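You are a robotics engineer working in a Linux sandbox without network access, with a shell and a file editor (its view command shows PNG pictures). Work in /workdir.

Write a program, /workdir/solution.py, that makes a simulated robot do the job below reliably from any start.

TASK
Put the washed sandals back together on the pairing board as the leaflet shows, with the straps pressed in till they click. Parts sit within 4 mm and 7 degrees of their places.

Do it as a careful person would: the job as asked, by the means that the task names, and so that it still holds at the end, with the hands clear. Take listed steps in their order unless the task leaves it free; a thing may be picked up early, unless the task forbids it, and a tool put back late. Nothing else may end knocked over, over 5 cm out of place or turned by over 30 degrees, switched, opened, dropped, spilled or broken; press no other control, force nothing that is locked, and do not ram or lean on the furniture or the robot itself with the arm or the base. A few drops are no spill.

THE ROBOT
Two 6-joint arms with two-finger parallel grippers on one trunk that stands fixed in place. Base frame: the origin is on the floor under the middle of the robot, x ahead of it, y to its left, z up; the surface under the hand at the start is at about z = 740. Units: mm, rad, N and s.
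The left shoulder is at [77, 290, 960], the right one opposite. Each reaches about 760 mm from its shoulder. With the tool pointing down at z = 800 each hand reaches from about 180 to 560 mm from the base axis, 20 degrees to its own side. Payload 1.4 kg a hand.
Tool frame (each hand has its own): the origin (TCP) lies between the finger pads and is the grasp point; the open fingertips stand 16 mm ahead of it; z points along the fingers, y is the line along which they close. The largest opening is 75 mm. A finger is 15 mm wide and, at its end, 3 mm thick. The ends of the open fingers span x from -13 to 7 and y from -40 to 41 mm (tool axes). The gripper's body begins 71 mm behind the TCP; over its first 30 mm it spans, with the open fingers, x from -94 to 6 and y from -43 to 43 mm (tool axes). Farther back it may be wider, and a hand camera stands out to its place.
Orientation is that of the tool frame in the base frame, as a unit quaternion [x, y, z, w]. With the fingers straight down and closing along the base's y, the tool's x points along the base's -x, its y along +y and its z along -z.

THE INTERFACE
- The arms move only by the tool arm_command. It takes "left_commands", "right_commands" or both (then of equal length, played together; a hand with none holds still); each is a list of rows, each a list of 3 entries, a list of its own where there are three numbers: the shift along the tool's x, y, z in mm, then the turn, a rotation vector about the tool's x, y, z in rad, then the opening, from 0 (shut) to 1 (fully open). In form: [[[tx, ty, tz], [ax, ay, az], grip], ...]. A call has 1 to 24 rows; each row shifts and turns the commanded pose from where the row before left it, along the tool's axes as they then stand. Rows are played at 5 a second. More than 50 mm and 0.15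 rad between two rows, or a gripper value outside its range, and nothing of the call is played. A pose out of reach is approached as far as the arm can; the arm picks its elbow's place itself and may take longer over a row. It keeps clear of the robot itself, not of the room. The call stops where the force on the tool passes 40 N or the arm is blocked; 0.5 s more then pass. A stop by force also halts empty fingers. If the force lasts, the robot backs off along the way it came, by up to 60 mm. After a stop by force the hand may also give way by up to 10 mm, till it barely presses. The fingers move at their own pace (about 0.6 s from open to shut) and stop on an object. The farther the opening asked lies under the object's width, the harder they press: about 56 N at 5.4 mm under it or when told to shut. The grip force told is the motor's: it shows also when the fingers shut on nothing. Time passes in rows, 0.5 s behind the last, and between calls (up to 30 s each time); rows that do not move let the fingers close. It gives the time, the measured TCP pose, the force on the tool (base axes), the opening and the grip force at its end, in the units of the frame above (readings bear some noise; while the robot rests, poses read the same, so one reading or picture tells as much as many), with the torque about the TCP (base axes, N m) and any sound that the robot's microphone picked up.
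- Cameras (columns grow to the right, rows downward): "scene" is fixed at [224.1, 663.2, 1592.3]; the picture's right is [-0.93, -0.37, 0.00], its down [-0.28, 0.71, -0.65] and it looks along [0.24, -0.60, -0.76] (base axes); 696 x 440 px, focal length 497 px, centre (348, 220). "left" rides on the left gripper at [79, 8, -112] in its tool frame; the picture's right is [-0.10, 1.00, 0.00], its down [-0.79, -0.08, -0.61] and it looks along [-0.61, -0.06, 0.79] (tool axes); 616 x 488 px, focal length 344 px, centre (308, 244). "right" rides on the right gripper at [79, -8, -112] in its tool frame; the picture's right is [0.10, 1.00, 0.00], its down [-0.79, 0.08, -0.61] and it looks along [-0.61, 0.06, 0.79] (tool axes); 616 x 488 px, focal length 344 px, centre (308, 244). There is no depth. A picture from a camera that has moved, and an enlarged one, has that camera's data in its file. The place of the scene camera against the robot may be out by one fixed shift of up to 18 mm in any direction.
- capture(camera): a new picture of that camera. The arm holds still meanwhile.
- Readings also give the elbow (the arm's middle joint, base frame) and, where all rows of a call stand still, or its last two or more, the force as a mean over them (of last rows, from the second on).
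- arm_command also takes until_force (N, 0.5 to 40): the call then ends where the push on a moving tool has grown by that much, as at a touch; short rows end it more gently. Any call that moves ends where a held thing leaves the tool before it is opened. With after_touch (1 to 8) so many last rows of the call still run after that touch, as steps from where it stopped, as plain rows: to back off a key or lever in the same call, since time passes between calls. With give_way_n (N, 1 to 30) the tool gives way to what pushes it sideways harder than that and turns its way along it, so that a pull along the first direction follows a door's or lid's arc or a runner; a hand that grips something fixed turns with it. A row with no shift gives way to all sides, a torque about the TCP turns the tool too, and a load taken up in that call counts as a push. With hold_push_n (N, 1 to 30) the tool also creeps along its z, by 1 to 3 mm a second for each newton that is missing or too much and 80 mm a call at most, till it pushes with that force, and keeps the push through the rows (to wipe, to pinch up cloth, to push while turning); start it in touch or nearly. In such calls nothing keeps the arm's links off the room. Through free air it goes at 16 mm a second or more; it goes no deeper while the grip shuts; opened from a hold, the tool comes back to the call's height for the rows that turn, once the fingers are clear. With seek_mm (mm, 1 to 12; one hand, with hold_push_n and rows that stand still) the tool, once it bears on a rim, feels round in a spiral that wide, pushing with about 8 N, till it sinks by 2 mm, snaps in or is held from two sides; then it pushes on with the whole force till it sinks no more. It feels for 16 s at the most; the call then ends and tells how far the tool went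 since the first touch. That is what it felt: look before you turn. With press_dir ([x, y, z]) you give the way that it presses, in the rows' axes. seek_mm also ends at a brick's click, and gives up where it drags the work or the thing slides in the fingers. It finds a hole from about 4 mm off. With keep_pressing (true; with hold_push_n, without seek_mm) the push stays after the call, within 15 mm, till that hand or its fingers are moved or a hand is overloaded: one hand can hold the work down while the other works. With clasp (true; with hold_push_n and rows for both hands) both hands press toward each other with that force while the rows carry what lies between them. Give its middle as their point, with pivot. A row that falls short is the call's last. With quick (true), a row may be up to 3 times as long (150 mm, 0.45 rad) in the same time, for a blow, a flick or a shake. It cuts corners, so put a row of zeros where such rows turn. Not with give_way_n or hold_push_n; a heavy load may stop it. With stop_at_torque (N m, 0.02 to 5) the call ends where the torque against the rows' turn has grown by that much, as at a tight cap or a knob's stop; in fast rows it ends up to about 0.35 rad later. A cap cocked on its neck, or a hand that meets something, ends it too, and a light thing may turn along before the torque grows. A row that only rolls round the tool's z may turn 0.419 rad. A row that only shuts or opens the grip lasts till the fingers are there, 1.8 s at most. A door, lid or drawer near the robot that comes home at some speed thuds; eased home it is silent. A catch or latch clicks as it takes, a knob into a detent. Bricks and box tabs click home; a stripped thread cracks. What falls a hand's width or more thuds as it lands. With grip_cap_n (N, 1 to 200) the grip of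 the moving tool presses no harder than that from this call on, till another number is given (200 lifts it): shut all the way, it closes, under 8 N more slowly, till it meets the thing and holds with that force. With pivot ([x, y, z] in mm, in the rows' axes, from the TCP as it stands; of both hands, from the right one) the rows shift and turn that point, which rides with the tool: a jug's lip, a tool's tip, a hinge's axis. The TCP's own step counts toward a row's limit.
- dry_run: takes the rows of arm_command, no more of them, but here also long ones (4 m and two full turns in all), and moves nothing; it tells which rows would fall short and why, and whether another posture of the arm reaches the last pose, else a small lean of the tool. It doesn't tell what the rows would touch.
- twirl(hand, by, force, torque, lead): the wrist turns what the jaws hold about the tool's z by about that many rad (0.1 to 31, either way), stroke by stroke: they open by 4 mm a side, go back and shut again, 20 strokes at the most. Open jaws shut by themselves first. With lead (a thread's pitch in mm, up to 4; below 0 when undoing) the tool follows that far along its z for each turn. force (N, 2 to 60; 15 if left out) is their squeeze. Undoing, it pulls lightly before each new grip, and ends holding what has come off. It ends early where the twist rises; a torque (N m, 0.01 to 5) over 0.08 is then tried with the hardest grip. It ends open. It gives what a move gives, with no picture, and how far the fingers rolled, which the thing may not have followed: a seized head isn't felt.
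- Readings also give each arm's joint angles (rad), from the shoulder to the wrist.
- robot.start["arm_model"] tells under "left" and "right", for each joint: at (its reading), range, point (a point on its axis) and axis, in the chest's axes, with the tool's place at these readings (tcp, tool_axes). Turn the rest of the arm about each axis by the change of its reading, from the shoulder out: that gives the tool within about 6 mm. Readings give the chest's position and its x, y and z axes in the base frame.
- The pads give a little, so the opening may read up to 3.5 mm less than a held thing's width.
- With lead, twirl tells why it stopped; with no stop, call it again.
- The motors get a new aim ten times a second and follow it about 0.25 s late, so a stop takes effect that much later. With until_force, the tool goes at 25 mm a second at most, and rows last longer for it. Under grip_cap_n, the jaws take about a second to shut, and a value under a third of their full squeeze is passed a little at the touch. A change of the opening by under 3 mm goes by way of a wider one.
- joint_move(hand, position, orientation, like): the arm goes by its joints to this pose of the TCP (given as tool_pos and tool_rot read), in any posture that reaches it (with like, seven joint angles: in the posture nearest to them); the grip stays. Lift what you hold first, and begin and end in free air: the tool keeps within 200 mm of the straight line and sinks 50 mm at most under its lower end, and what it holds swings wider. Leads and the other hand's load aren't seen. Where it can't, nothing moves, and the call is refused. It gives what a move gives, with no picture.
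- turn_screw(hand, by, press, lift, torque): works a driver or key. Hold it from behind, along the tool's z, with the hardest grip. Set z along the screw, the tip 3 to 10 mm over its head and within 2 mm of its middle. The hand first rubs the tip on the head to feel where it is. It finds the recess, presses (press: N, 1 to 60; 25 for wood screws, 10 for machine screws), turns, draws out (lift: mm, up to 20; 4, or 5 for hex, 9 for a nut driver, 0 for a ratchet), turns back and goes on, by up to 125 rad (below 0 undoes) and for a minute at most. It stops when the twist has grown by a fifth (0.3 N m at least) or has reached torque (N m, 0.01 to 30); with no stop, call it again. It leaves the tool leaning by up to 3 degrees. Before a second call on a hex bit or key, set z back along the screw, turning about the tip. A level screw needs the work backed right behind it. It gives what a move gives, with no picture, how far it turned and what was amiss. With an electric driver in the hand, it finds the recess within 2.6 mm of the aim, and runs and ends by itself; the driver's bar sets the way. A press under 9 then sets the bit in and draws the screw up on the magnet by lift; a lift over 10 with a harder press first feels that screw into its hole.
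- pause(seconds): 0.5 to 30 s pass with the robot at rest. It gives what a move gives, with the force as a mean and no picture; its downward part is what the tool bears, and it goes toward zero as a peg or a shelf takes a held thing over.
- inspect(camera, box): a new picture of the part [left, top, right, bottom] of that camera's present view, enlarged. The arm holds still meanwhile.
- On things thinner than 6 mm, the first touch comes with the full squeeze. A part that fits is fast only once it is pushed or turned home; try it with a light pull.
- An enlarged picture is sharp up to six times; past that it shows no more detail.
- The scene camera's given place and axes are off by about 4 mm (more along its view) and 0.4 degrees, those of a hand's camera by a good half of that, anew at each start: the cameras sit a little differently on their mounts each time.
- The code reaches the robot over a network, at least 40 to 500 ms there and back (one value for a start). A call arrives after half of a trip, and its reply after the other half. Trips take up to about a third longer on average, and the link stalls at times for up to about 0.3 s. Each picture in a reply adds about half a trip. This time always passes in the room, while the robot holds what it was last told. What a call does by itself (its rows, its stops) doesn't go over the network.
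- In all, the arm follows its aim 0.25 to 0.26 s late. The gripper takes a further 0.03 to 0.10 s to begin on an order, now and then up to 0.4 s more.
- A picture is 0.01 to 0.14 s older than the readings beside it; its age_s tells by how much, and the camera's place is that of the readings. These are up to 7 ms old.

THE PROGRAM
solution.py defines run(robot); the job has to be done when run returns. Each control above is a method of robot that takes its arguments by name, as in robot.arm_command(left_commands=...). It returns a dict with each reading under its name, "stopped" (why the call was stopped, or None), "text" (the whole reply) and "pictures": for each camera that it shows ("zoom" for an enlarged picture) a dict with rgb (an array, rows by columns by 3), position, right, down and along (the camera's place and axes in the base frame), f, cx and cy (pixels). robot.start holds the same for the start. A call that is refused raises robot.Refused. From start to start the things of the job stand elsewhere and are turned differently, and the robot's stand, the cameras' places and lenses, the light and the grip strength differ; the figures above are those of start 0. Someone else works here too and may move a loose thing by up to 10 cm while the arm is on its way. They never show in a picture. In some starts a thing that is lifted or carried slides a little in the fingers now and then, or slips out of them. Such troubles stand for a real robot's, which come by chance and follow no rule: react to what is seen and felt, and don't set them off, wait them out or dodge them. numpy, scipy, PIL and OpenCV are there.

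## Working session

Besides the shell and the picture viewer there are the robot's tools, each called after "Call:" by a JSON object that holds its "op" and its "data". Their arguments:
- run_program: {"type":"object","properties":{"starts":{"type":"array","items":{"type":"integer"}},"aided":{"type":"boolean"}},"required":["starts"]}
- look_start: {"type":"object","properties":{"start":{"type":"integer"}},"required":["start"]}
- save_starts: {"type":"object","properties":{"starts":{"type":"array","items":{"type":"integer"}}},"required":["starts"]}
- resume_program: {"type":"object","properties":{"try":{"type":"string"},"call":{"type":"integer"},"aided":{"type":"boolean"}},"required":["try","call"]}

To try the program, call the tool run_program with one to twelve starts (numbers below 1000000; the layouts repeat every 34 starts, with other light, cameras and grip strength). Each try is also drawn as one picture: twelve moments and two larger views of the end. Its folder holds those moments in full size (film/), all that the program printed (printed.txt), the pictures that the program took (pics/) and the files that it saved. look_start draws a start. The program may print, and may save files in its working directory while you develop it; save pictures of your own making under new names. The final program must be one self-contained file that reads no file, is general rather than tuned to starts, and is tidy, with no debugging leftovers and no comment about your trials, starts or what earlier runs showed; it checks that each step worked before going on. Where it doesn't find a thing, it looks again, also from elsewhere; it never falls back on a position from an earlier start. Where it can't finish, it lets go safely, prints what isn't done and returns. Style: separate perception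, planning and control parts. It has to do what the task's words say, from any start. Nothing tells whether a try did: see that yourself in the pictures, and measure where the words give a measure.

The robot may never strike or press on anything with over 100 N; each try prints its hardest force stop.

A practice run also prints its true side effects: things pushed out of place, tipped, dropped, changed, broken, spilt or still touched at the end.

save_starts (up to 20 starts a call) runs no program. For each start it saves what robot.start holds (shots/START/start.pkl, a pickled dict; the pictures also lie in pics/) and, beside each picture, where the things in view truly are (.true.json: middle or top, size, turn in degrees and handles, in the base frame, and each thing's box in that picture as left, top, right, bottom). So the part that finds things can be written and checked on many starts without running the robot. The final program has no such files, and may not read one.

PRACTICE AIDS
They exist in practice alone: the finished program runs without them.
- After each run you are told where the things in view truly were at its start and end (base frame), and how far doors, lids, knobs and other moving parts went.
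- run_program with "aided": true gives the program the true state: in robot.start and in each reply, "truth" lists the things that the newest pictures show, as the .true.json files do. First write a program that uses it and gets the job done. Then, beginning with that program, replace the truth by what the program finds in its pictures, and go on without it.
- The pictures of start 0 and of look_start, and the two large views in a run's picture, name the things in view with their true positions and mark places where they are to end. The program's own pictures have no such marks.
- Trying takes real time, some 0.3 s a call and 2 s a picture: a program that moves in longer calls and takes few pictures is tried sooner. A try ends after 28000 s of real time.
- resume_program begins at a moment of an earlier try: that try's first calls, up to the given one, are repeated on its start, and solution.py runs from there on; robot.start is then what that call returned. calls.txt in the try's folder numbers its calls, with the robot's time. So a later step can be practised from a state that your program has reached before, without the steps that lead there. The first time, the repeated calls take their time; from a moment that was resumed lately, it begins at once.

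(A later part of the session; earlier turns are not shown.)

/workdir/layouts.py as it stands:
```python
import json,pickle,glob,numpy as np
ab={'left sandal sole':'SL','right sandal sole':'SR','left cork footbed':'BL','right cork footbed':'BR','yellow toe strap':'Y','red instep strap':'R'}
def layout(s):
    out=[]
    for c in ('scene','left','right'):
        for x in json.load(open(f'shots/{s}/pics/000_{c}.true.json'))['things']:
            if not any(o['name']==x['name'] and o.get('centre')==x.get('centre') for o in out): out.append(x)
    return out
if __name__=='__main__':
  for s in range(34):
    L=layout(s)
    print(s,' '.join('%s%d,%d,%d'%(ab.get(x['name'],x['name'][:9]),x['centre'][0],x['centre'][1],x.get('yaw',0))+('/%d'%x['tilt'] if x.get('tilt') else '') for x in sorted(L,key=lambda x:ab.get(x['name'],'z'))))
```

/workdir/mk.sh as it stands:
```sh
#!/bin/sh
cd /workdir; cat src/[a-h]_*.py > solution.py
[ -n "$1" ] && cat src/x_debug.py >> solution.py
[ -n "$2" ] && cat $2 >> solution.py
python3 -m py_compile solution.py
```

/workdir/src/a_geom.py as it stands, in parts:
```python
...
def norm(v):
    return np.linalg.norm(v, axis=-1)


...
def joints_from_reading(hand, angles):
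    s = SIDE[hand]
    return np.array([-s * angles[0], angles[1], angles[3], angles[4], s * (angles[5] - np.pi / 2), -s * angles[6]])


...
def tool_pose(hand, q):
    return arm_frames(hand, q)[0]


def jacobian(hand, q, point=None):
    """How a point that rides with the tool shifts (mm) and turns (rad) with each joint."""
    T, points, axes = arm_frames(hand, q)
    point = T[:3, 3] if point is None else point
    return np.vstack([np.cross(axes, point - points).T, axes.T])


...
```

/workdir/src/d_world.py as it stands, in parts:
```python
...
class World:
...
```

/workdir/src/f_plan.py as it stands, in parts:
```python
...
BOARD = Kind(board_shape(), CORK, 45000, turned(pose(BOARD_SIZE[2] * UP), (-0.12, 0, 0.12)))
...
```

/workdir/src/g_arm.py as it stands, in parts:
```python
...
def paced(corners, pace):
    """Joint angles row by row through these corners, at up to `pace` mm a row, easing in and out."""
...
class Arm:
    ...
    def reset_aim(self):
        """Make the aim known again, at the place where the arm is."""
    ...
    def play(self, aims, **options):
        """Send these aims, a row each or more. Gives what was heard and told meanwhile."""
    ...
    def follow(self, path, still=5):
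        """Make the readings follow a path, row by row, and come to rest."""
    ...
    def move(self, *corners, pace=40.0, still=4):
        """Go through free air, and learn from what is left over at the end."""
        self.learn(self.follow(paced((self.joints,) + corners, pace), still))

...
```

```bash
cd /workdir && cat src/x_debug.py src/x_exp.py v.py base.py ed.py; python3 layouts.py
```

```text
import time as _time, pickle as _pickle, traceback as _tb
from PIL import Image as _Image
np.set_printoptions(precision=1,suppress=True,linewidth=200)
_S=dict(n=0,clock=0,pic=None,fits=[],job=None,t0=_time.time(),calls=0,shots=[])
_F=open('log.txt','w')
def log(*a): print('%4d'%_S['clock'],*a,file=_F,flush=True)
def deg(v): return (offset_of(v) if np.ndim(v)==2 else v)*[1,1,1,57.3,57.3,57.3]
def _flush():
    pic=_S['pic']
    if pic is None: return
    im=np.ascontiguousarray(np.clip(pic.rgb*175,0,255).astype(np.uint8));text='%d'%_S['n']
    for n,f in _S['fits']:
        text+=' %s %.2f'%(n,f.share)
        o=getattr(f,'_outline',None)
        if o is None: continue
        for p in pic.pixels(apply(f.pose,o.points)): cv2.circle(im,tuple(np.round(p*16).astype(int).tolist()),12,(0,255,0) if f.share>.6 else (255,0,255),-1,cv2.LINE_AA,4)
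    cv2.putText(im,text,(3,14),0,0.5,(255,255,255),3);cv2.putText(im,text,(3,14),0,0.5,(0,0,0),1)
    _S['shots'].append(cv2.imencode('.jpg',im[...,::-1],[cv2.IMWRITE_JPEG_QUALITY,80])[1]);_S['pic']=None;_S['fits']=[]
def short(t): return ['board','SL','SR','BL','BR','Y1','Y2','R1','R2'][(t.block.start-24)//6]
def wrapm(cls,name):
    def deco(fn):
        old=getattr(cls,name)
        setattr(cls,name,lambda s,*a,**k:fn(old,s,*a,**k))
    return deco
@wrapm(Outline,'__init__')
def _(old,s,*a,**k): old(s,*a,**k);_S['outline']=s
@wrapm(Fit,'__init__')
def _(old,s,*a,**k): old(s,*a,**k);s._outline=_S['outline']
@wrapm(Arm,'take')
def _(old,s,r):
    _S['clock']=r['clock'];old(s,r)
    x=[l for l in r['text'].split('\n') if l and not l.startswith(('left_','right_','chest','clock','left joints','right joints'))]
    if x or r['stopped']: log('   TOLD',s.hand,r['stopped'],x)
@wrapm(Bench,'picture')
def _(old,s,hand,*a,**k):
    _flush();p=old(s,hand,*a,**k);_S['pic']=p;_S['n']+=1;w=s.world
    _S.setdefault('states',[]).append(dict(hand=hand,grey=p.grey,f=p.f,c=p.centre,errors=w.errors.copy(),cov=w.covariance.astype(np.float32),mount=dict(w.mount),joints=dict(w.joints),opening=dict(w.opening),things=[(t.pose,t.carrier if t.carrier is None or t.carrier in HANDS else w.things.index(t.carrier)) for t in w.things]))
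    return p
@wrapm(World,'fit')
def _(old,s,hand,pic,t,*a,**k): f=old(s,hand,pic,t,*a,**k);_S['last']=f;return f
@wrapm(World,'observe')
def _(old,s,hand,pic,t,*a,**k):
    ok=old(s,hand,pic,t,*a,**k);f=_S['last'];_S['fits'].append((short(t),f))
    log('      p%d'%_S['n'],hand[0],short(t),'%.2f/%d'%(f.share,f.count),deg(inv(f.guess)@f.pose),'' if ok else 'UNSEEN');return ok
@wrapm(Search,'identify')
def _(old,s,things,*a):
    ok=old(s,things,*a)
    for t in things:
        if t.pose is not None: _S['fits'].append((short(t),_S['last']));log('   p%d found'%_S['n'],short(t),apply(t.pose,t.kind.middle),'yaw %.0f tilt %.0f share %.2f'%(np.degrees(yaw_of(t.pose)),np.degrees(tilt_of(t.pose)),_S['last'].share))
    return ok
@wrapm(Job,'pick')
def _(old,s,t,p):
    M=t.pose@p.grasp
    log('PICK',short(t),p.hand,'cost %.1f final %d'%(p.cost,p.final),'at',p.grasp[:3,3],'lean %.0f cant %.0f'%(np.degrees(np.arctan2(-M[2,0],-M[2,2])),np.degrees(np.arcsin(M[2,1]))),'from',t.pose[:3,3],'%.0f'%np.degrees(yaw_of(t.pose)),'to',p.goal[:3,3],'%.0f'%np.degrees(yaw_of(p.goal)))
    old(s,t,p);log('  in hand',deg(p.grasp@t.pose),'width',s.arms[p.hand].opening)
@wrapm(Job,'misfit')
def _(old,s,t,T):
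    e=old(s,t,T);log('    misfit',_tb.extract_stack()[-3].name,short(t),deg(e));return e
@wrapm(Job,'put_in')
def _(old,s,h,t,seat):
    r=old(s,h,t,seat);log('PUT_IN',seat.name,r,'drag',s.arms[h].drag*1e3,'sag',s.arms[h].sag*1e3);return r
@wrapm(Mishap,'__init__')
def _(old,s,*a): old(s,*a);log('MISHAP',*a)
_run=run
def run(robot):
    try: _run(robot)
    finally:
        _flush();_pickle.dump((_S['shots'],_S.get('states')),open('dbg.pkl','wb'));log('END pics',_S['n'],'real %.0f cpu %.0f'%(_time.time()-_S['t0'],_time.process_time()))

def _exp_run(s):
    for arm in s.arms.values(): arm.reset_aim()
    s.survey(s.world.things)
    for step in (s.steps[0],s.steps[2],s.steps[3]):
        for seat in step: s.fill(seat)
Job.run=_exp_run
_K=[0]
@wrapm(Job,'insert')
def _(old,s,hand,thing,seat,place):
    if seat.base is s.board: return old(s,hand,thing,seat,place)
    world,arm=s.world,s.arms[hand];d=np.array([(1,0,0),(0,1,0),(0,-1,0),(-1,0,0)][_K[0]%4]);_K[0]+=1
    for off in (3.6,2.6,1.8,1.2,.6,0,0,0):
        p=shifted(place,d*off);log('TRY',d*off)
        error,lever=s.hover(hand,thing,seat,p,4)
        path=[arm.joints+np.eye(6)[1]*down/lever for down in (2,4,6,6)]
        home=world.joints_for(hand,world.pose_of(seat.base)@p@inv(thing.pose))
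        arm.follow(path+list(np.linspace(path[-1],home,4)))
        s.look_at_load(hand,thing,1.0,seat.base,s.close_up(seat))
        e=s.misfit(thing,world.pose_of(seat.base)@seat.place);log('RESULT aimed',d*off+place[:3,:3]@error[:3],'got',deg(e),arm.reply.get(hand+'_mean force'))
        if e[2]<6: break
    base=arm.aim.copy();J=jacobian(hand,arm.joints)[:3]
    for F in (3,6,10,15):
        dq=J.T@[0,0,-F]/STIFFNESS;arm.play(list(np.linspace(arm.aim,base+dq,3))+[base+dq]*3)
        s.look_at_load(hand,thing,.5,seat.base,s.close_up(seat));log('PRESS',F,deg(s.misfit(thing,world.pose_of(seat.base)@seat.place)),arm.reply.get(hand+'_mean force'))
    arm.play(list(np.linspace(arm.aim,base,4)))
import sys,pickle,cv2,numpy as np
exec(open('dbg.py').read())
S=pickle.load(open(sys.argv[1]+'/dbg.pkl','rb'))[0];n=[int(a) for a in sys.argv[2:]];k=1 if len(n)<=4 else .8 if len(n)<=6 else .62
sheet([cv2.resize(cv2.imdecode(S[i-1],1)[...,::-1],None,fx=k,fy=k,interpolation=cv2.INTER_AREA) for i in n],min(len(n),2 if len(n)<=4 else 3 if len(n)<=6 else 4))
import glob
for f in sorted(glob.glob('src/[a-g]_*.py'))+['dbg.py']: exec(compile(open(f).read(),f,'exec'))
def mkworld(): return World([('board',BOARD),('SL',SOLES['left']),('SR',SOLES['right']),('BL',BEDS['left']),('BR',BEDS['right']),('Y',STRAPS[YELLOW]),('Y',STRAPS[YELLOW]),('R',STRAPS[RED]),('R',STRAPS[RED])])
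import os
def replay(run):
    St=pickle.load(open(run+'/dbg.pkl','rb'))[1];F=sorted(f[:-4] for f in glob.glob(run+'/pics/*.png') if not os.path.basename(f).startswith('000'))
    def get(n):
        s=St[n-1];w=mkworld();w.errors=s['errors'].copy();w.covariance=s['cov'].astype(float);w.mount,w.joints,w.opening=s['mount'],dict(s['joints']),s['opening']
        for t,(p,c) in zip(w.things,s['things']): t.pose=p;t.carrier=w.things[c] if isinstance(c,int) else c
        return w,s['hand'],Picture(load(F[n-1]),s['grey'])
    if len(F)!=len(St): print('pics',len(F),'states',len(St))
    return get
IDX=dict(zip('board SL SR BL BR Y1 Y2 R1 R2'.split(),range(9)))
def sub(f,*pairs):
    import glob
    f=glob.glob('/workdir/src/'+f+'*.py')[0];s=open(f).read()
    for a,b in zip(pairs[::2],pairs[1::2]):
        if isinstance(a,tuple):
            i=s.index(a[0]);j=s.index(a[1],i+1) if a[1] else len(s);s=s[:i]+b+s[j:]
        else:
            assert a in s,(f,a);s=s.replace(a,b)
    open(f,'w').write(s)
0 BL493,-397,-46 BR485,338,0 R535,434,-102 R641,-433,150 SL432,232,174 SR542,-225,178 Y374,106,4 Y396,-42,-131
1 BL543,-475,169 BR532,395,6 R716,299,-105 R677,-351,-91 SL563,183,-1 SR517,-303,5 Y395,-30,-34 Y408,-182,174 red scrap540,600,-90
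2 BL401,-244,0 BR326,554,80 R471,490,-172 SL476,320,-18 SR418,-105,-13 Y317,126,-161/6 Y261,-14,179 leaflet675,50,-90
3 BL422,-482,128 BR393,367,20 R675,230,-138 R620,-382,-38 SL406,145,38 SR456,-246,-2 Y299,-198,-1 Y298,-48,-123 leaflet667,-56,-91
4 BL483,-542,13 BR496,263,-15 R396,134,167 R677,-470,-163 SL538,122,-9 SR519,-342,-22 Y384,-95,29 Y362,-254,-12
5 BL541,-352,165 BR570,452,-130 R754,377,142 R766,-285,129 SL531,239,-6 SR560,-209,6 Y418,97,-1 Y415,-12,-22/6 red scrap540,650,-90
6 BL451,-341,167 BR367,426,88 R503,405,-121 R667,-353,172 SL449,226,-16 SR401,-201,-168 Y285,121,162 Y293,-14,167 leaflet669,-5,-89
7 BL506,-457,-145 BR453,387,-129 R622,324,131 R715,-370,99 SL486,164,-3 SR570,-248,27 Y440,70,140/90 Y390,-161,38
8 BL497,-460,-160 BR485,288,174 R728,226,175 R640,-470,163 SL551,111,-172 SR493,-321,-3 Y374,3,26 Y419,-192,-6 red scrap540,550,-90 steel sie445,-735,-90
9 BL466,-307,0 BR418,559,106 R667,413,65 R646,-223,-159 SL491,336,-9 SR480,-125,0 Y494,-41,-85/6 Y348,274,-5 steel sie395,-535,-90 wooden dr540,-535,-90 blue roll573,-535,-90 leaflet721,99,-91
10 BL457,-391,98 BR421,406,177 R658,367,67 R616,-256,155 SL411,275,175 SR392,-175,-25 Y378,113,4/6 Y344,-48,-101 leaflet719,57,-91
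11 BL410,-398,-74 BR494,493,106 R645,406,-148 R567,-328,36 SL474,256,173 SR515,-183,-10 Y356,-156,3 Y343,54,24 leaflet715,60,-91
12 BL531,-355,169 BR459,490,-33 R595,267,-122 R605,-255,65 SL424,289,-38 SR514,-157,176 Y401,18,173 Y482,-263,-99 steel sie445,-585,-90 red drain542,-585,-90 wooden dr590,-585,-90
13 BL461,-384,20 BR494,413,-176 R644,322,105 R669,-221,-4 SL461,265,-2 SR438,-200,-14 Y344,152,-53 Y351,-97,85 steel sie395,-585,-90 red drain492,-585,-90 wooden dr540,-585,-90 blue roll573,-585,-90 leaflet718,-590,-90 leaflet721,50,-90
14 BL465,-437,-80 BR513,465,157 R691,353,99 R392,-199,166 SL581,252,5 SR575,-230,-5 Y426,147,94 Y481,-141,-86/5
15 BL421,-386,154 BR402,425,4 R713,259,0 R573,-215,-98 SL413,227,-170 SR393,-186,-180 Y343,33,-86 Y330,-65,-1 red scrap490,650,-90 leaflet719,-131,-88
16 BL499,-436,2 BR579,277,0 R428,410,-151 R409,-205,-85 SL568,165,-3 SR578,-252,-166 Y405,70,-143 Y385,-111,21 steel sie445,-685,-90 red drain542,-685,-90 wooden dr590,-685,-90 blue roll623,-685,-90 red scrap540,600,-90
17 BL330,-362,-67 BR328,393,-113 R605,336,-66 R482,-494,99 SL436,187,176 SR518,-281,-166 Y290,36,11 Y292,-89,146 leaflet672,55,-90
18 BL367,-510,-103 BR611,279,-176 R480,422,141 R466,-387,16 SL484,161,-3 SR495,-275,4 Y349,200,0 Y329,-173,36 steel sie395,-685,-90 red drain492,-685,-90 wooden dr540,-685,-90 blue roll573,-685,-90 leaflet718,-690,-90
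19 BL417,-514,-118 BR403,360,-81 R644,164,-34 R340,-334,-25 SL426,148,-8 SR511,-310,7 Y338,27,-18 Y358,-144,32 red scrap490,550,-90 leaflet725,-110,-90
20 BL472,-302,-171 BR469,528,17 R550,309,-31 R615,-158,115 SL392,331,146 SR424,-111,-13 Y295,37,-169 Y279,-69,9 leaflet669,100,-90
21 BL438,-521,150 BR490,385,20 R690,290,-24 R642,-362,178 SL458,173,8 SR469,-299,89 Y357,-13,-4 Y348,-306,-176 red scrap490,600,-90
22 BL544,-470,-172 BR546,344,110 R703,230,155 R374,-290,-149 SL546,137,3 SR546,-300,176 Y383,216,145 Y380,-142,175 red scrap540,550,-90
23 BL442,-390,98 BR465,441,29 R624,452,-80 R639,-337,123 SL548,266,-14 SR454,-176,0 Y393,81,160 Y415,-50,-11 steel sie445,-585,-90 red drain542,-585,-90 wooden dr590,-585,-90 blue roll623,-585,-90 leaflet769,50,-90
24 BL429,-423,161 BR450,441,48 R598,358,167 R667,-329,-13 SL480,219,-12 SR522,-240,161 Y341,-80,12 Y336,-214,22 red scrap490,650,-90 leaflet724,7,-90
25 BL440,-463,33 BR312,352,-107 R333,193,53 R287,-246,24 SL495,290,-95 SR430,-275,0 Y517,-197,97 Y283,-96,-29 leaflet668,-41,-88
26 BL450,-404,27 BR456,423,110 R726,294,-61 R730,-343,-68 SL490,211,-6 SR498,-202,-27 Y345,195,171 Y338,-61,-22 leaflet719,0,-90
27 BL364,-368,-154 BR426,481,-91 R277,235,-136 R510,-299,-18 SL430,275,0 SR445,-169,-16 Y297,83,46 Y301,-55,8 steel sie345,-585,-90 red drain442,-585,-90 wooden dr490,-585,-90 blue roll523,-585,-90 leaflet670,64,-90 leaflet668,-590,-90
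28 BL532,-435,16 BR517,366,0 R567,478,63 R416,-311,81 SL511,249,-167 SR552,-212,98 Y399,103,166 Y403,-159,-116 red scrap540,700,-90
29 BL501,-379,112 BR531,418,-149 R643,246,-154 R744,-289,55 SL498,270,-3 SR475,-154,-7 Y380,97,8 Y390,-11,-10 steel sie445,-585,-90 red scrap540,700,-90 red drain542,-585,-90 wooden dr590,-585,-90 blue roll623,-585,-90
30 BL497,-305,87 BR691,407,-179 R499,563,153 R586,-146,-14 SL437,316,10 SR425,-126,-13 Y364,450,-120 Y345,49,10 steel sie395,-535,-90 red drain492,-535,-90 wooden dr540,-535,-90 leaflet718,-540,-90
31 BL433,-439,-147 BR422,368,46 R620,289,-168 R669,-389,-117 SL470,177,1 SR450,-235,-28 Y335,121,-10 Y445,90,92/5 leaflet725,-57,-90
32 BL456,-424,-36 BR442,363,42 R724,258,177 R682,-345,95 SL528,184,3 SR519,-268,-4 Y341,-26,74 Y340,93,-21 steel sie395,-685,-90 red drain492,-685,-90 wooden dr540,-685,-90 blue roll573,-685,-90
33 BL408,-392,9 BR376,461,31 R627,369,-167 R673,-210,-170 SL364,276,-7 SR438,-182,14 Y325,130,178 Y276,8,3 steel sie345,-585,-90 red drain442,-585,-90 wooden dr490,-585,-90 blue roll523,-585,-90 leaflet672,99,-91 leaflet668,-590,-90
```

```bash
cd /workdir && ls runs | tail; ls runs/015_start13 | head -20; grep -v -e TOLD -e '      p' runs/015_start13/log.txt | cut -c1-170 | head -150
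```

```text
009_start9
010_start12
010_start6
011_start12
011_start6
012_start6
013_start0
014_start13
015_start13
015_start23
calls.txt
dbg.pkl
film
film.png
log.txt
pics
printed.txt
solution.py
   9    p1 found board [509.6  56.8 750.4] yaw 2 tilt 0 share 0.99
   9    p1 found SL [456.8 270.4 747.8] yaw -0 tilt 0 share 0.99
   9    p1 found SR [ 449.2 -196.9  747.8] yaw -12 tilt 0 share 0.99
   9    p1 found Y1 [359.2 -96.7 763.6] yaw 87 tilt 0 share 0.95
   9    p1 found Y2 [344.5 153.2 763.6] yaw 129 tilt 0 share 0.91
   9    p1 found R1 [640.4 332.7 771.6] yaw 106 tilt 0 share 0.85
  18    p2 found R2 [ 679.1 -219.5  771.6] yaw -4 tilt 0 share 0.83
  18    p2 found BR [499.8 415.8 747. ] yaw -176 tilt 0 share 0.99
  42    p5 found BL [ 467.5 -384.5  747. ] yaw 21 tilt 0 share 1.00
  42 PICK SL left cost 0.0 final 1 at [-48.7   0.7  22.1] lean 5 cant 0 from [467.5 265.4 740. ] -2 to [514.7 108.6 755.8] 0
  53     misfit pick SL [ 0.  -0.2  0.   0.   0.  -0. ]
  64   in hand [ 1.   0.3  1.   0.2 -0.2  0.3] width 54.2
  73     misfit hover SL [ 1.3 -2.3 -0.  -0.  -0.7 -0.2]
  78     misfit hover SL [ 0.5 -0.2  0.1 -0.2 -0.4  0.1]
  90     misfit put_in SL [ 0.6 -0.5  0.3 -0.2  0.3  0.1]
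  90 PUT_IN left sole True drag [ 6.1 23.1 11.7 10.7 11.5  8. ] sag [-0.8 -1.6 -5.5  2.4  0.8 -0.4]
  90 PICK SR right cost 0.3 final 1 at [-49.4  -0.6  22.5] lean 10 cant 0 from [ 445.  -201.4  740. ] -14 to [515.   -8.3 755.8] -0
 101     misfit pick SR [0.3 0.5 0.  0.  0.  0. ]
 111   in hand [ 1.2 -0.3  0.1  0.1  0.1 -0.2] width 54.0
 121     misfit hover SR [ 4.5  3.8  2.8  0.3 -0.7 -0.2]
 125     misfit hover SR [-1.6 -0.5 -4.5  0.3  0.5  0.2]
 130     misfit hover SR [-0.4 -1.3 -1.  -0.1  0.2 -0.2]
 143     misfit put_in SR [-0.   1.7  1.2 -0.1  0.4 -0.3]
 143 PUT_IN right sole True drag [ 5.3 20.8 14.8 10.  11.8  8.7] sag [-1.9 -4.6 -6.9 -1.3 -0.5  0.6]
 143 PICK Y2 left cost 0.7 final 1 at [-0.2 -1.5 45.7] lean -14 cant -5 from [349.2 150.2 740. ] 127 to [554.5 104.2 761.5] -0
 159    p23 found Y2 [336.  196.7 763.6] yaw 134 tilt 0 share 0.89
 159     misfit pick Y2 [ 45.2 -17.1   0.    0.    0.    7.2]
 159 MISHAP it is not where it was seen before
 159 PICK Y2 left cost 0.8 final 1 at [-0.1  2.7 44.1] lean 28 cant 5 from [336.  196.7 740. ] 134 to [554.5 104.1 761.5] -0
 172     misfit pick Y2 [-1.5 -0.7  0.   0.   0.   0.1]
 181   in hand [-0.1  1.9  0.5 -0.2  0.1 -0.3] width 27.1
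 189 TRY [3.6 0.  0. ]
 194     misfit hover Y2 [ 2.3  2.5  3.8  1.  -0.6  1.3]
 198     misfit hover Y2 [ 1.1 -0.8  1.6  0.1 -0.5  0.1]
 203     misfit hover Y2 [-0.3  1.5 -1.1  0.4  0.1 -0. ]
 208     misfit hover Y2 [ 0.8 -0.1  2.2 -0.2 -0.1  0.1]
 212     misfit _ Y2 [ 5.5 -0.3 10.9  0.8 -0.6  0.4]
 212 RESULT aimed [ 4.4 -0.1  2.2] got [ 5.5 -0.3 10.9  0.8 -0.6  0.4] [1.83, -0.48, 8.93]
 212 TRY [2.6 0.  0. ]
 216     misfit hover Y2 [-1.6  0.5 -1.2  0.2  0.2  0.2]
 221     misfit hover Y2 [-0.4 -1.4 -0.9  0.2 -0.1 -0.1]
 226     misfit hover Y2 [-1.   0.1  0.7 -0.  -0.1 -0.1]
 230     misfit hover Y2 [ 0.7  0.6  0.6  0.2 -0.4 -0.1]
 234     misfit _ Y2 [ 4.9 -0.2 11.7 -0.1 -0.3  0.4]
 234 RESULT aimed [3.3 0.6 0.6] got [ 4.9 -0.2 11.7 -0.1 -0.3  0.4] [-0.21, -0.09, 6.13]
 234 TRY [1.8 0.  0. ]
 239     misfit hover Y2 [-0.2 -0.1 -0.8  0.1 -0.1  0.2]
 243     misfit _ Y2 [ 3.1 -0.5 11.7  0.  -0.2  0.2]
 243 RESULT aimed [ 1.6 -0.1 -0.8] got [ 3.1 -0.5 11.7  0.  -0.2  0.2] [-0.87, 0.18, 6.31]
 243 TRY [1.2 0.  0. ]
 248     misfit hover Y2 [-0.6 -0.7 -0.8 -0.   0.1  0.1]
 252     misfit _ Y2 [ 1.8 -1.1 11.8 -0.1 -0.1  0. ]
 252 RESULT aimed [ 0.6 -0.7 -0.8] got [ 1.8 -1.1 11.8 -0.1 -0.1  0. ] [2.75, -0.87, 3.92]
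 252 TRY [0.6 0.  0. ]
 256     misfit hover Y2 [1.9 1.4 1.3 0.  0.  0.1]
 261     misfit hover Y2 [ 1.1  0.8 -0.7 -0.  -0.2  0.1]
 266     misfit hover Y2 [-0.2 -0.5 -0.2  0.1 -0.2 -0. ]
 270     misfit _ Y2 [ 1.6 -1.  11.7  0.  -0.3 -0.1]
 270 RESULT aimed [ 0.4 -0.5 -0.2] got [ 1.6 -1.  11.7  0.  -0.3 -0.1] [-3.78, 0.56, 5.43]
 270 TRY [0 0 0]
 274     misfit hover Y2 [ 0.4  1.  -0.8 -0.1  0.2 -0.4]
 279     misfit hover Y2 [-0.3 -1.2  1.1 -0.1  0.1  0.1]
 283     misfit hover Y2 [-3.9 -0.8 -0.7  0.2  0.6 -0. ]
 288     misfit hover Y2 [ 0.9 -0.1 -0.7 -0.1 -0.   0. ]
 292     misfit _ Y2 [ 1.9 -0.5 11.8 -0.1 -0.2  0.1]
 292 RESULT aimed [ 0.9 -0.1 -0.7] got [ 1.9 -0.5 11.8 -0.1 -0.2  0.1] [3.95, -0.88, 4.68]
 292 TRY [0 0 0]
 297     misfit hover Y2 [ 0.8 -2.3 -0.7 -0.1 -0.6 -0.2]
 301     misfit hover Y2 [ 0.3  1.  -0.2  0.1  0.1  0.1]
 306     misfit hover Y2 [ 0.6 -1.  -0.1  0.  -0.1 -0.2]
 311     misfit hover Y2 [ 1.2 -0.2 -0.6 -0.2 -0.1 -0. ]
 315     misfit _ Y2 [ 2.9 -0.6 12.  -0.4 -0.7  0.6]
 315 RESULT aimed [ 1.2 -0.2 -0.6] got [ 2.9 -0.6 12.  -0.4 -0.7  0.6] [4.24, -0.67, 3.94]
 315 TRY [0 0 0]
 319     misfit hover Y2 [-3.7 -0.2 -0.9  0.2  0.4 -0.2]
 324     misfit hover Y2 [ 1.4 -1.5  1.4 -0.4 -0.3  0.1]
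 328     misfit hover Y2 [ 1.1  0.1  1.6  0.2 -0.1  0.1]
 333     misfit hover Y2 [ 1.  -0.2  0.5  0.1 -0.2 -0.3]
 337     misfit _ Y2 [ 2.  -0.5 11.7 -0.  -0.5  0.3]
 337 RESULT aimed [ 1.  -0.2  0.5] got [ 2.  -0.5 11.7 -0.  -0.5  0.3] [3.9, -0.79, 4.96]
 340     misfit _ Y2 [ 2.2 -0.5 11.8 -0.2 -0.8  0.5]
 340 PRESS 3 [ 2.2 -0.5 11.8 -0.2 -0.8  0.5] [1.79, -0.9, 6.05]
 342     misfit _ Y2 [ 2.2 -0.5 11.7 -0.1 -0.8  0.5]
 342 PRESS 6 [ 2.2 -0.5 11.7 -0.1 -0.8  0.5] [1.94, -0.61, 7.65]
 345     misfit _ Y2 [ 0.7  1.4  0.9  0.7 -0.5  0.6]
 345 PRESS 10 [ 0.7  1.4  0.9  0.7 -0.5  0.6] [0.58, -0.55, 7.81]
 348     misfit _ Y2 [ 0.8  1.4  1.1  1.  -0.6  0.6]
 348 PRESS 15 [ 0.8  1.4  1.1  1.  -0.6  0.6] [-4.48, 0.1, 12.05]
 356     misfit put_in Y2 [-0.1  1.1  1.5 -0.2 -0.1  0. ]
 356 PUT_IN left toe strap True drag [ 5.2 23.2 13.8 10.3 14.1  7.7] sag [-1.3 -3.   0.9 -3.5 -1.4 -4.3]
 356 PICK Y1 right cost 1.1 final 1 at [-0.   2.8 43.1] lean 49 cant 0 from [ 354.6 -100.7  740. ] 85 to [553.4 -10.5 762.4] 179
 373    p66 found Y1 [347.4 -98.9 763.6] yaw 85 tilt 0 share 0.91
 373     misfit pick Y1 [1.1 7.3 0.  0.  0.  0.1]
 388   in hand [-0.1  1.2  1.6  0.1 -0.7 -0.9] width 27.1
 396 TRY [0.  3.6 0. ]
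 401     misfit hover Y1 [-4.6  2.7  5.4  0.4  0.6 -0. ]
 405     misfit hover Y1 [ 4.4 -0.5 -1.2 -0.1 -0.5 -0.1]
 410     misfit hover Y1 [ 3.3  2.1 -1.6  0.4 -0.7 -0.2]
 415     misfit hover Y1 [-2.4  0.8  1.7  0.1  0.6  0.2]
 419     misfit _ Y1 [ 2.2  3.2 10.3 -1.  -0.2 -0.3]
 419 RESULT aimed [2.4 2.8 1.7] got [ 2.2  3.2 10.3 -1.  -0.2 -0.3] [-0.83, -2.46, 5.66]
 419 TRY [0.  2.6 0. ]
 423     misfit hover Y1 [-0.2 -1.6 -1.4  0.3 -0.1  0.3]
 428     misfit hover Y1 [-2.7  0.7 -0.1 -0.3  0.1 -0.1]
 432     misfit hover Y1 [-0.1 -0.1  1.2 -0.1  0.4  0.2]
 437     misfit _ Y1 [ 0.9  3.  11.1 -0.  -0.  -0.5]
 437 RESULT aimed [0.1 2.7 1.2] got [ 0.9  3.  11.1 -0.  -0.  -0.5] [-1.33, -1.5, 4.82]
 437 TRY [0.  1.8 0. ]
 441     misfit hover Y1 [-0.6  0.2 -1.6  0.3 -0.  -0. ]
 445     misfit _ Y1 [ 2.1  2.8 11.3  0.4 -0.3 -0.4]
 445 RESULT aimed [ 0.6  1.6 -1.6] got [ 2.1  2.8 11.3  0.4 -0.3 -0.4] [4.06, -0.15, 3.54]
 445 TRY [0.  1.2 0. ]
 450     misfit hover Y1 [ 0.4  0.1 -0.8 -0.  -0.  -0. ]
 454     misfit _ Y1 [ 1.2  2.2 10.8 -0.1 -0.  -0.4]
 454 RESULT aimed [-0.4  1.1 -0.8] got [ 1.2  2.2 10.8 -0.1 -0.  -0.4] [-0.8, -1.3, 4.96]
 454 TRY [0.  0.6 0. ]
 459     misfit hover Y1 [ 5.1  2.2 -1.7  0.  -1.3 -0.3]
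 463     misfit hover Y1 [-3.3 -0.6  0.9 -0.2  0.6  0.2]
 468     misfit hover Y1 [-0.3 -0.6  0.2 -0.3  0.1  0.1]
 472     misfit _ Y1 [ 1.5  2.  11.2  0.3  0.1 -0.4]
 472 RESULT aimed [0.3 1.2 0.2] got [ 1.5  2.  11.2  0.3  0.1 -0.4] [-0.55, -1.18, 5.74]
 472 TRY [0 0 0]
 477     misfit hover Y1 [-1.4 -0.2 -0.7 -0.2  0.6  0.2]
 481     misfit hover Y1 [ 0.4 -0.7  1.4 -0.  -0.   0.1]
 486     misfit hover Y1 [ 0.7  0.2 -0.1 -0.   0.   0.1]
 491     misfit hover Y1 [ 0.6 -0.4  0.2  0.1 -0.  -0.1]
 494     misfit _ Y1 [ 0.4  1.2 11.3  0.6  0.1 -0.1]
 494 RESULT aimed [-0.6  0.4  0.2] got [ 0.4  1.2 11.3  0.6  0.1 -0.1] [-3.38, -1.68, 5.39]
 494 TRY [0 0 0]
 499     misfit hover Y1 [-2.1  1.1 -0.9 -0.   0.2  0. ]
 504     misfit hover Y1 [-0.9 -0.2 -0.3  0.1  0.1 -0.1]
 509     misfit hover Y1 [-0.8  0.3 -0.5 -0.3  0.   0.1]
 513     misfit hover Y1 [ 5.6  0.4 -2.   0.5 -1.   0.1]
 517     misfit _ Y1 [-3.5  0.2 11.   0.5  1.4 -0.5]
 517 RESULT aimed [-5.6 -0.4 -2. ] got [-3.5  0.2 11.   0.5  1.4 -0.5] [-0.39, -1.56, 6.39]
 517 TRY [0 0 0]
 522     misfit hover Y1 [-2.4 -1.7  1.5 -0.2  0.5  0. ]
 526     misfit hover Y1 [ 1.4  2.4 -5.3  0.5 -0.6  0. ]
 531     misfit hover Y1 [-1.5 -0.1  3.2 -0.1  0.3 -0.1]
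 536     misfit hover Y1 [-2.2 -1.4 -1.1 -0.   0.2  0.2]
 540     misfit _ Y1 [ 4.   1.9 11.2  0.2 -0.9 -0.5]
 540 RESULT aimed [ 2.2  1.4 -1.1] got [ 4.   1.9 11.2  0.2 -0.9 -0.5] [4.05, -0.13, 4.45]
 542     misfit _ Y1 [ 4.3  1.9 11.1  0.1 -1.  -0.5]
 542 PRESS 3 [ 4.3  1.9 11.1  0.1 -1.  -0.5] [1.29, 0.3, 4.86]
 545     misfit _ Y1 [ 4.3  1.9 10.9 -0.2 -1.1 -0.6]
 545 PRESS 6 [ 4.3  1.9 10.9 -0.2 -1.1 -0.6] [2.17, 1.09, 7.18]
 547     misfit _ Y1 [ 4.1  2.3 10.  -0.9 -1.2 -0.4]
 547 PRESS 10 [ 4.1  2.3 10.  -0.9 -1.2 -0.4] [1.54, 1.71, 10.5]
 550     misfit _ Y1 [ 4.   2.1  9.8 -1.4 -1.2 -0.3]
 550 PRESS 15 [ 4.   2.1  9.8 -1.4 -1.2 -0.3] [1.37, 1.11, 15.9]
```

View /workdir/start0/pics/000_scene.png

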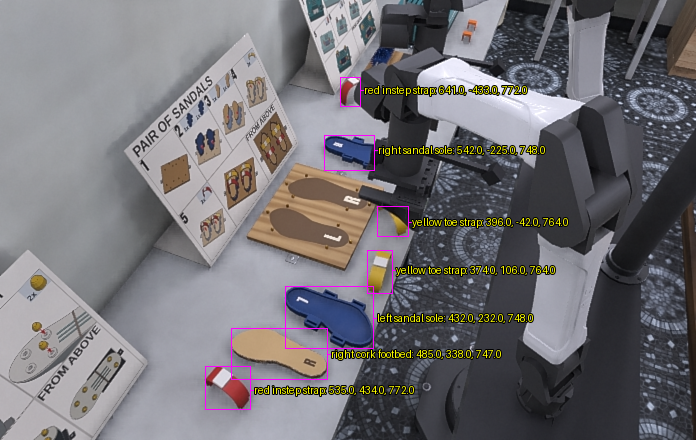

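```bash
cd /workdir && grep -l "seek_mm" runs/*/solution.py; grep -l "hold_push" runs/*/solution.py; sed -n 1,12p runs/015_start13/calls.txt | cut -c1-200; grep -n "" runs/015_start13/calls.txt | sed -n 85,125p | cut -c1-160
```

```text
1 0.9 s joint_move
2 1.9 s joint_move
3 5.9 s arm_command
4 9.7 s arm_command
5 10.0 s capture
6 18.5 s arm_command
7 18.8 s capture
8 25.0 s arm_command
9 25.3 s capture
10 30.0 s arm_command
11 30.3 s capture
12 35.2 s arm_command
85:85 221.4 s arm_command
86:86 221.8 s inspect
87:87 226.1 s arm_command
88:88 226.4 s inspect
89:89 230.7 s arm_command
90:90 231.0 s inspect
91:91 234.7 s arm_command
92:92 235.0 s inspect
93:93 239.4 s arm_command
94:94 239.7 s inspect
95:95 243.3 s arm_command
96:96 243.8 s inspect
97:97 248.2 s arm_command
98:98 248.5 s inspect
99:99 252.2 s arm_command
100:100 252.5 s inspect
101:101 256.6 s arm_command
102:102 257.0 s inspect
103:103 261.3 s arm_command
104:104 261.7 s inspect
105:105 266.0 s arm_command
106:106 266.3 s inspect
107:107 270.0 s arm_command
108:108 270.3 s inspect
109:109 274.6 s arm_command
110:110 275.0 s inspect
111:111 279.3 s arm_command
112:112 279.6 s inspect
113:113 283.9 s arm_command
114:114 284.4 s inspect
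115:115 288.8 s arm_command
116:116 289.0 s inspect
117:117 292.7 s arm_command
118:118 293.1 s inspect
119:119 297.2 s arm_command
120:120 297.5 s inspect
121:121 301.8 s arm_command
122:122 302.2 s inspect
123:123 306.5 s arm_command
124:124 306.8 s inspect
125:125 311.1 s arm_command
```

```bash
cd /workdir && cat > tmp/seek.py <<'E'
import numpy as np
from scipy.spatial.transform import Rotation
def run(robot):
    s=robot.start
    hand='left' if s['left_gripper_width']<40 else 'right'
    R=Rotation.from_quat(s[hand+'_tool_rot']).as_matrix()
    print(s['clock'],s[hand+'_tool_pos'],s[hand+'_joint angles'])
    r=robot.arm_command(**{hand+'_commands':[[[0,0,0],[0,0,0],0]]*3},hold_push_n=10,seek_mm=6,press_dir=(R.T@[0,0,-1]).tolist())
    print('\n'.join(l for l in r['text'].split('\n') if not l.startswith(('right' if hand=='left' else 'left','chest'))))
    robot.capture(camera=hand)
E
cp tmp/seek.py solution.py; grep -n -e " 418\." -e " 419\." -e " 43[67]\." -e " 44[45]\." -e " 51[67]\." runs/015_start13/calls.txt
```

```text
175:175 419.1 s arm_command
176:176 419.4 s inspect
183:183 437.0 s arm_command
184:184 437.3 s inspect
187:187 445.7 s arm_command
219:219 517.6 s arm_command
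220:220 517.8 s inspect
```

Call:
{"op": "resume_program", "data": {"try": "015_start13", "call": 95, "aided": true}}

```text
start 13: the program ran to its end; ended at 261 s after 2 calls; force stops 0; side effects: toe left is still touched; picture: runs/016_start13/film.png
truly, at the start (base frame, mm): left sandal sole middle [461.0, 265.0, 748.0], turned -2.0 degrees; left cork footbed middle [461.0, -384.0, 747.0], turned 20.0 degrees; right sandal sole middle [438.0, -200.0, 748.0], turned -14.0 degrees; right cork footbed middle [494.0, 413.0, 747.0], turned -176.0 degrees; yellow toe strap middle [344.0, 152.0, 764.0], turned -53.0 degrees; red instep strap middle [644.0, 322.0, 772.0], turned 105.0 degrees; yellow toe strap middle [351.0, -97.0, 764.0], turned 85.0 degrees; red instep strap middle [669.0, -221.0, 772.0], turned -4.0 degrees; steel sieve middle [395.0, -585.0, 748.0], turned -90.0 degrees; red drain bung middle [492.0, -585.0, 760.0], turned -90.0 degrees; wooden draining board middle [540.0, -585.0, 748.0], turned -90.0 degrees; blue roller brush middle [573.0, -585.0, 771.0], turned -90.0 degrees; leaflet middle [718.0, -590.0, 883.0], turned -90.0 degrees; leaflet middle [721.0, 50.0, 883.0], turned -90.0 degrees
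truly, at the end (base frame, mm): left sandal sole middle [510.0, 108.0, 760.0], turned 0.0 degrees; left cork footbed middle [461.0, -384.0, 747.0], turned 20.0 degrees; right sandal sole middle [510.0, -7.0, 760.0], turned 0.0 degrees; right cork footbed middle [494.0, 413.0, 747.0], turned -176.0 degrees; yellow toe strap middle [555.0, 107.0, 791.0], turned 177.0 degrees; red instep strap middle [644.0, 322.0, 772.0], turned 105.0 degrees; yellow toe strap middle [351.0, -97.0, 764.0], turned 85.0 degrees; red instep strap middle [669.0, -221.0, 772.0], turned -4.0 degrees; leaflet middle [721.0, 50.0, 883.0], turned -90.0 degrees; steel sieve middle [395.0, -585.0, 748.0], turned -90.0 degrees; red drain bung middle [492.0, -585.0, 760.0], turned -90.0 degrees; wooden draining board middle [540.0, -585.0, 748.0], turned -90.0 degrees; blue roller brush middle [573.0, -585.0, 771.0], turned -90.0 degrees
243.3 [553.0, 109.5, 810.5] [0.29, 1.016, 0.0, 0.997, 0.918, 1.082, -1.218]
clock: 260.5
left_tool_pos: [553.6, 112.2, 807.6]
left_tool_rot: [0.694, 0.656, -0.179, 0.235]
left_contact_force: [-6.2, -0.4, 7.7]
left_mean force: [-1.1, -0.4, 8.88]
left_ft_torque: [0.21, -0.03, 0.02]
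left_gripper_width: 27.1
left_grip_force: 53.0
left_joint angles: [0.265, 0.967, 0.0, 1.119, 0.812, 1.016, -1.292]
left_elbow: [288.9, 238.0, 1110.1]
left joints allow a turn about the tool's z of: [0.698, -3.491]
the left tool went since the first touch: [0.2, 1.2, -1.8]
```

```bash
cd /workdir && cat > tmp/creep.py <<'E'

def run(robot):
    w=World([('board',BOARD)]);arm=Arm(robot,w,'left');arm.grip=0
    arm.reset_aim()
    q0=arm.joints.copy();q0[1]-=0.08
    arm.move(q0,pace=10)
    for s in (np.array([1,1,1,-1,-1,1]),np.array([-1,1,-1,1,1,-1])):
        back=q0-s*[.02,.04,.025,.03,.03,.03]
        arm.move(back,pace=10)
        arm.follow(paced([back,q0],6.),5)
        print('sense',s,'lag',(arm.aim-arm.joints)*1e3,'err',(arm.joints-q0)*1e3)
        for j in range(6):
            out=[]
            for d in (0,2,2,2,2,4,1,1):
                p=np.array(arm.reply['left_tool_pos']);J=jacobian('left',arm.joints)[:3,j];r0=joints_from_reading('left',arm.reply['left_joint angles'])
                a=arm.aim+np.eye(6)[j]*s[j]*d*1e-3
                arm.play([a,a,a])
                dp=arm.reply['left_tool_pos']-p
                out.append('%d:%.1f(%.1f)'%(d,s[j]*1e3*dp@J/(J@J) if j<5 else s[j]*1e3*(joints_from_reading('left',arm.reply['left_joint angles'])-r0)[5],norm(dp-J*(dp@J)/(J@J))))
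            print('J%d'%(j+1),*out)
        print('lag',(arm.aim-arm.joints)*1e3,arm.reply['clock'])
E
./mk.sh dbg tmp/creep.py
```

```text
(no output)
```

Call:
{"op": "resume_program", "data": {"try": "015_start13", "call": 95, "aided": true}}

```text
start 13: the program ran to its end; ended at 394 s after 102 calls; force stops 0; side effects: toe left is still touched; picture: runs/017_start13/film.png
truly, at the start (base frame, mm): left sandal sole middle [461.0, 265.0, 748.0], turned -2.0 degrees; left cork footbed middle [461.0, -384.0, 747.0], turned 20.0 degrees; right sandal sole middle [438.0, -200.0, 748.0], turned -14.0 degrees; right cork footbed middle [494.0, 413.0, 747.0], turned -176.0 degrees; yellow toe strap middle [344.0, 152.0, 764.0], turned -53.0 degrees; red instep strap middle [644.0, 322.0, 772.0], turned 105.0 degrees; yellow toe strap middle [351.0, -97.0, 764.0], turned 85.0 degrees; red instep strap middle [669.0, -221.0, 772.0], turned -4.0 degrees; steel sieve middle [395.0, -585.0, 748.0], turned -90.0 degrees; red drain bung middle [492.0, -585.0, 760.0], turned -90.0 degrees; wooden draining board middle [540.0, -585.0, 748.0], turned -90.0 degrees; blue roller brush middle [573.0, -585.0, 771.0], turned -90.0 degrees; leaflet middle [718.0, -590.0, 883.0], turned -90.0 degrees; leaflet middle [721.0, 50.0, 883.0], turned -90.0 degrees
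truly, at the end (base frame, mm): left sandal sole middle [510.0, 107.0, 760.0], turned 0.0 degrees; left cork footbed middle [461.0, -384.0, 747.0], turned 20.0 degrees; right sandal sole middle [510.0, -7.0, 760.0], turned 0.0 degrees; right cork footbed middle [494.0, 413.0, 747.0], turned -176.0 degrees; yellow toe strap middle [561.0, 98.0, 829.0], turned 179.0 degrees; red instep strap middle [644.0, 322.0, 772.0], turned 105.0 degrees; yellow toe strap middle [351.0, -97.0, 764.0], turned 85.0 degrees; red instep strap middle [669.0, -221.0, 772.0], turned -4.0 degrees; leaflet middle [721.0, 50.0, 883.0], turned -90.0 degrees; steel sieve middle [395.0, -585.0, 748.0], turned -90.0 degrees; red drain bung middle [492.0, -585.0, 760.0], turned -90.0 degrees; wooden draining board middle [540.0, -585.0, 748.0], turned -90.0 degrees; blue roller brush middle [573.0, -585.0, 771.0], turned -90.0 degrees
sense [ 1  1  1 -1 -1  1] lag [  6.   28.   -7.8  -7.7 -18.8   4.2] err [-0.1 -6.8 28.2 -7.   9.   5. ]
J1 0:0.2(0.1) 2:-0.4(1.3) 2:3.5(0.7) 2:1.1(0.2) 2:1.6(0.3) 4:4.8(0.1) 1:0.0(0.2) 1:0.2(0.1)
J2 0:0.2(0.1) 2:0.2(0.1) 2:7.6(0.3) 2:0.2(0.1) 2:0.3(0.2) 4:0.4(0.2) 1:8.9(0.2) 1:0.2(0.1)
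J3 0:0.2(0.1) 2:0.2(0.2) 2:0.2(0.1) 2:0.3(0.0) 2:3.0(0.3) 4:1.5(0.1) 1:0.2(0.3) 1:0.6(0.1)
J4 0:-0.7(0.2) 2:-0.4(0.1) 2:0.2(0.2) 2:-0.2(0.1) 2:-0.2(0.2) 4:0.5(0.6) 1:0.3(0.1) 1:9.6(0.3)
J5 0:-0.6(0.2) 2:0.1(0.1) 2:0.8(0.2) 2:0.5(1.0) 2:-2.3(1.4) 4:3.2(0.0) 1:-1.3(0.1) 1:0.9(0.2)
J6 0:0.0(0.0) 2:0.0(0.0) 2:0.0(0.0) 2:0.0(0.0) 2:0.0(0.2) 4:9.0(0.4) 1:2.0(0.2) 1:0.0(0.0)
lag [  1.8  10.7   3.7  -6.  -20.6   7.2] 320.5
sense [-1  1 -1  1  1 -1] lag [ -6.7  29.4 -29.2  13.3   9.7  -9.5] err [ 0.3 -8.3 12.5 -4.8  1.8  2. ]
J1 0:0.1(0.1) 2:3.5(0.3) 2:0.0(0.9) 2:1.3(0.2) 2:3.5(0.2) 4:1.9(1.3) 1:0.6(0.1) 1:1.7(0.5)
J2 0:-0.1(0.2) 2:0.2(0.1) 2:-0.0(0.1) 2:0.2(0.2) 2:0.6(0.1) 4:0.1(0.4) 1:0.4(0.1) 1:8.9(0.4)
J3 0:-0.1(0.1) 2:-0.2(0.1) 2:0.1(0.2) 2:1.7(0.5) 2:0.1(0.1) 4:0.8(0.2) 1:0.1(0.1) 1:7.2(0.6)
J4 0:-0.5(0.1) 2:0.4(0.0) 2:0.1(0.2) 2:0.0(0.3) 2:-0.2(0.2) 4:0.2(0.2) 1:0.6(0.3) 1:0.5(0.1)
J5 0:2.1(0.3) 2:0.8(0.2) 2:-0.9(1.3) 2:-0.5(0.0) 2:0.8(0.3) 4:2.5(0.1) 1:5.6(0.2) 1:0.2(0.9)
J6 0:-0.0(0.1) 2:-0.0(0.3) 2:2.0(0.3) 2:-0.0(0.3) 2:-0.0(0.1) 4:2.0(0.2) 1:-0.0(0.0) 1:-0.0(0.4)
lag [ -4.   10.1   1.4  -7.   11.6 -14.4] 394.1
```

```bash
cd /workdir && cat > tmp/prof.py <<'E'

def run(robot):
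    hand='left' if robot.start['left_gripper_width']<40 else 'right'
    w=World([('board',BOARD)]);arm=Arm(robot,w,hand);arm.grip=0
    q0=arm.joints.copy();q0[1]-=0.09
    arm.move(q0,pace=10);arm.reset_aim();arm.move(q0,pace=10)
    rng=np.random.default_rng(1)
    B=np.array([30,0,-70,55,50,45])*1e-3
    P={'gentle':(1,[.6,1,1,.5,.25,.15,.07,0,0]),'abrupt':(1,[.6,1,1,.5,0,0]),'lin4':(1,[.6,1,1,.75,.5,.25,0,0]),'step':(1,[.6,1,1,0,0]),
       'lin6':(1.2,[.6,1,1,.833,.667,.5,.333,.167,0,0]),'big':(1.8,[.5,1,1,.7,.4,.2,.08,0,0]),'ease':(1,[.6,1,1,.5,.17,0,0])}
    for name,(k,prof) in P.items():
        L=[];E=[]
        for i in range(7):
            g=q0+rng.uniform(-.003,.003,6)
            up=np.eye(6)[1]*-.09
            aims=[g+up*.6]+[g+up+k*B*p for p in prof]+[g+up*p for p in (.5,.25,.12,0,0,0)]
            arm.play(aims)
            L.append(g-joints_from_reading(hand,arm.reply[hand+'_joint angles']));E.append(arm.reply[hand+'_tool_pos']-tool_pose(hand,g)[:3,3])
        L=np.array(L)*1e3;E=np.array(E);way=jacobian(hand,q0)[:3,1];E2=E-np.outer(E[:,2],way/way[2])
        print(name,'lag',L.mean(0),'sd',L.std(0),'xyz %.2f %.2f %.2f'%tuple(E.std(0)),'landing %.2f %.2f'%tuple(E2.std(0)[:2]))
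E
./mk.sh dbg tmp/prof.py
```

```text
(no output)
```

Call:
{"op": "resume_program", "data": {"try": "015_start13", "call": 95, "aided": true}}

```text
start 13: the program ran to its end; ended at 435 s after 52 calls; force stops 0; side effects: toe left is still touched; picture: runs/018_start13/film.png
truly, at the start (base frame, mm): left sandal sole middle [461.0, 265.0, 748.0], turned -2.0 degrees; left cork footbed middle [461.0, -384.0, 747.0], turned 20.0 degrees; right sandal sole middle [438.0, -200.0, 748.0], turned -14.0 degrees; right cork footbed middle [494.0, 413.0, 747.0], turned -176.0 degrees; yellow toe strap middle [344.0, 152.0, 764.0], turned -53.0 degrees; red instep strap middle [644.0, 322.0, 772.0], turned 105.0 degrees; yellow toe strap middle [351.0, -97.0, 764.0], turned 85.0 degrees; red instep strap middle [669.0, -221.0, 772.0], turned -4.0 degrees; steel sieve middle [395.0, -585.0, 748.0], turned -90.0 degrees; red drain bung middle [492.0, -585.0, 760.0], turned -90.0 degrees; wooden draining board middle [540.0, -585.0, 748.0], turned -90.0 degrees; blue roller brush middle [573.0, -585.0, 771.0], turned -90.0 degrees; leaflet middle [718.0, -590.0, 883.0], turned -90.0 degrees; leaflet middle [721.0, 50.0, 883.0], turned -90.0 degrees
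truly, at the end (base frame, mm): left sandal sole middle [510.0, 107.0, 760.0], turned 0.0 degrees; left cork footbed middle [461.0, -384.0, 747.0], turned 20.0 degrees; right sandal sole middle [510.0, -7.0, 760.0], turned 0.0 degrees; right cork footbed middle [494.0, 413.0, 747.0], turned -176.0 degrees; yellow toe strap middle [571.0, 110.0, 850.0], turned 180.0 degrees; red instep strap middle [644.0, 322.0, 772.0], turned 105.0 degrees; yellow toe strap middle [351.0, -97.0, 764.0], turned 85.0 degrees; red instep strap middle [669.0, -221.0, 772.0], turned -4.0 degrees; leaflet middle [721.0, 50.0, 883.0], turned -90.0 degrees; steel sieve middle [395.0, -585.0, 748.0], turned -90.0 degrees; red drain bung middle [492.0, -585.0, 760.0], turned -90.0 degrees; wooden draining board middle [540.0, -585.0, 748.0], turned -90.0 degrees; blue roller brush middle [573.0, -585.0, 771.0], turned -90.0 degrees
gentle lag [ -5.6  23.9   5.5 -11.2 -15.2  -6.6] sd [1.  5.5 7.  3.8 1.8 1.8] xyz 0.56 0.67 2.16 landing 0.39 0.66
abrupt lag [ -4.2  23.1   9.7 -12.1 -15.4  -6.6] sd [0.9 3.  3.8 3.2 2.3 2.7] xyz 0.71 0.54 0.80 landing 0.78 0.56
lin4 lag [ -6.8  25.3   0.9  -6.  -13.5  -6.6] sd [1.3 5.1 5.2 1.8 1.5 1.6] xyz 1.09 0.66 2.21 landing 0.91 0.63
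step lag [ -6.   26.   -2.3  -7.1 -15.2  -8.1] sd [2.4 5.1 9.  5.3 1.9 1.6] xyz 1.07 1.09 0.86 landing 1.10 1.07
lin6 lag [ -6.9  26.3   2.   -8.  -16.5  -8.1] sd [0.7 5.  7.4 5.3 1.  1.9] xyz 0.62 0.73 1.49 landing 0.66 0.70
big lag [ -7.   25.   -2.6  -4.8 -16.2  -7.9] sd [1.5 7.  4.2 3.7 0.8 1.8] xyz 0.70 0.82 2.91 landing 0.64 0.68
ease lag [ -6.8  21.8   1.3  -5.9 -17.4  -7.3] sd [1.  5.2 6.  3.5 0.9 0.8] xyz 0.46 0.38 1.50 landing 0.56 0.39
```

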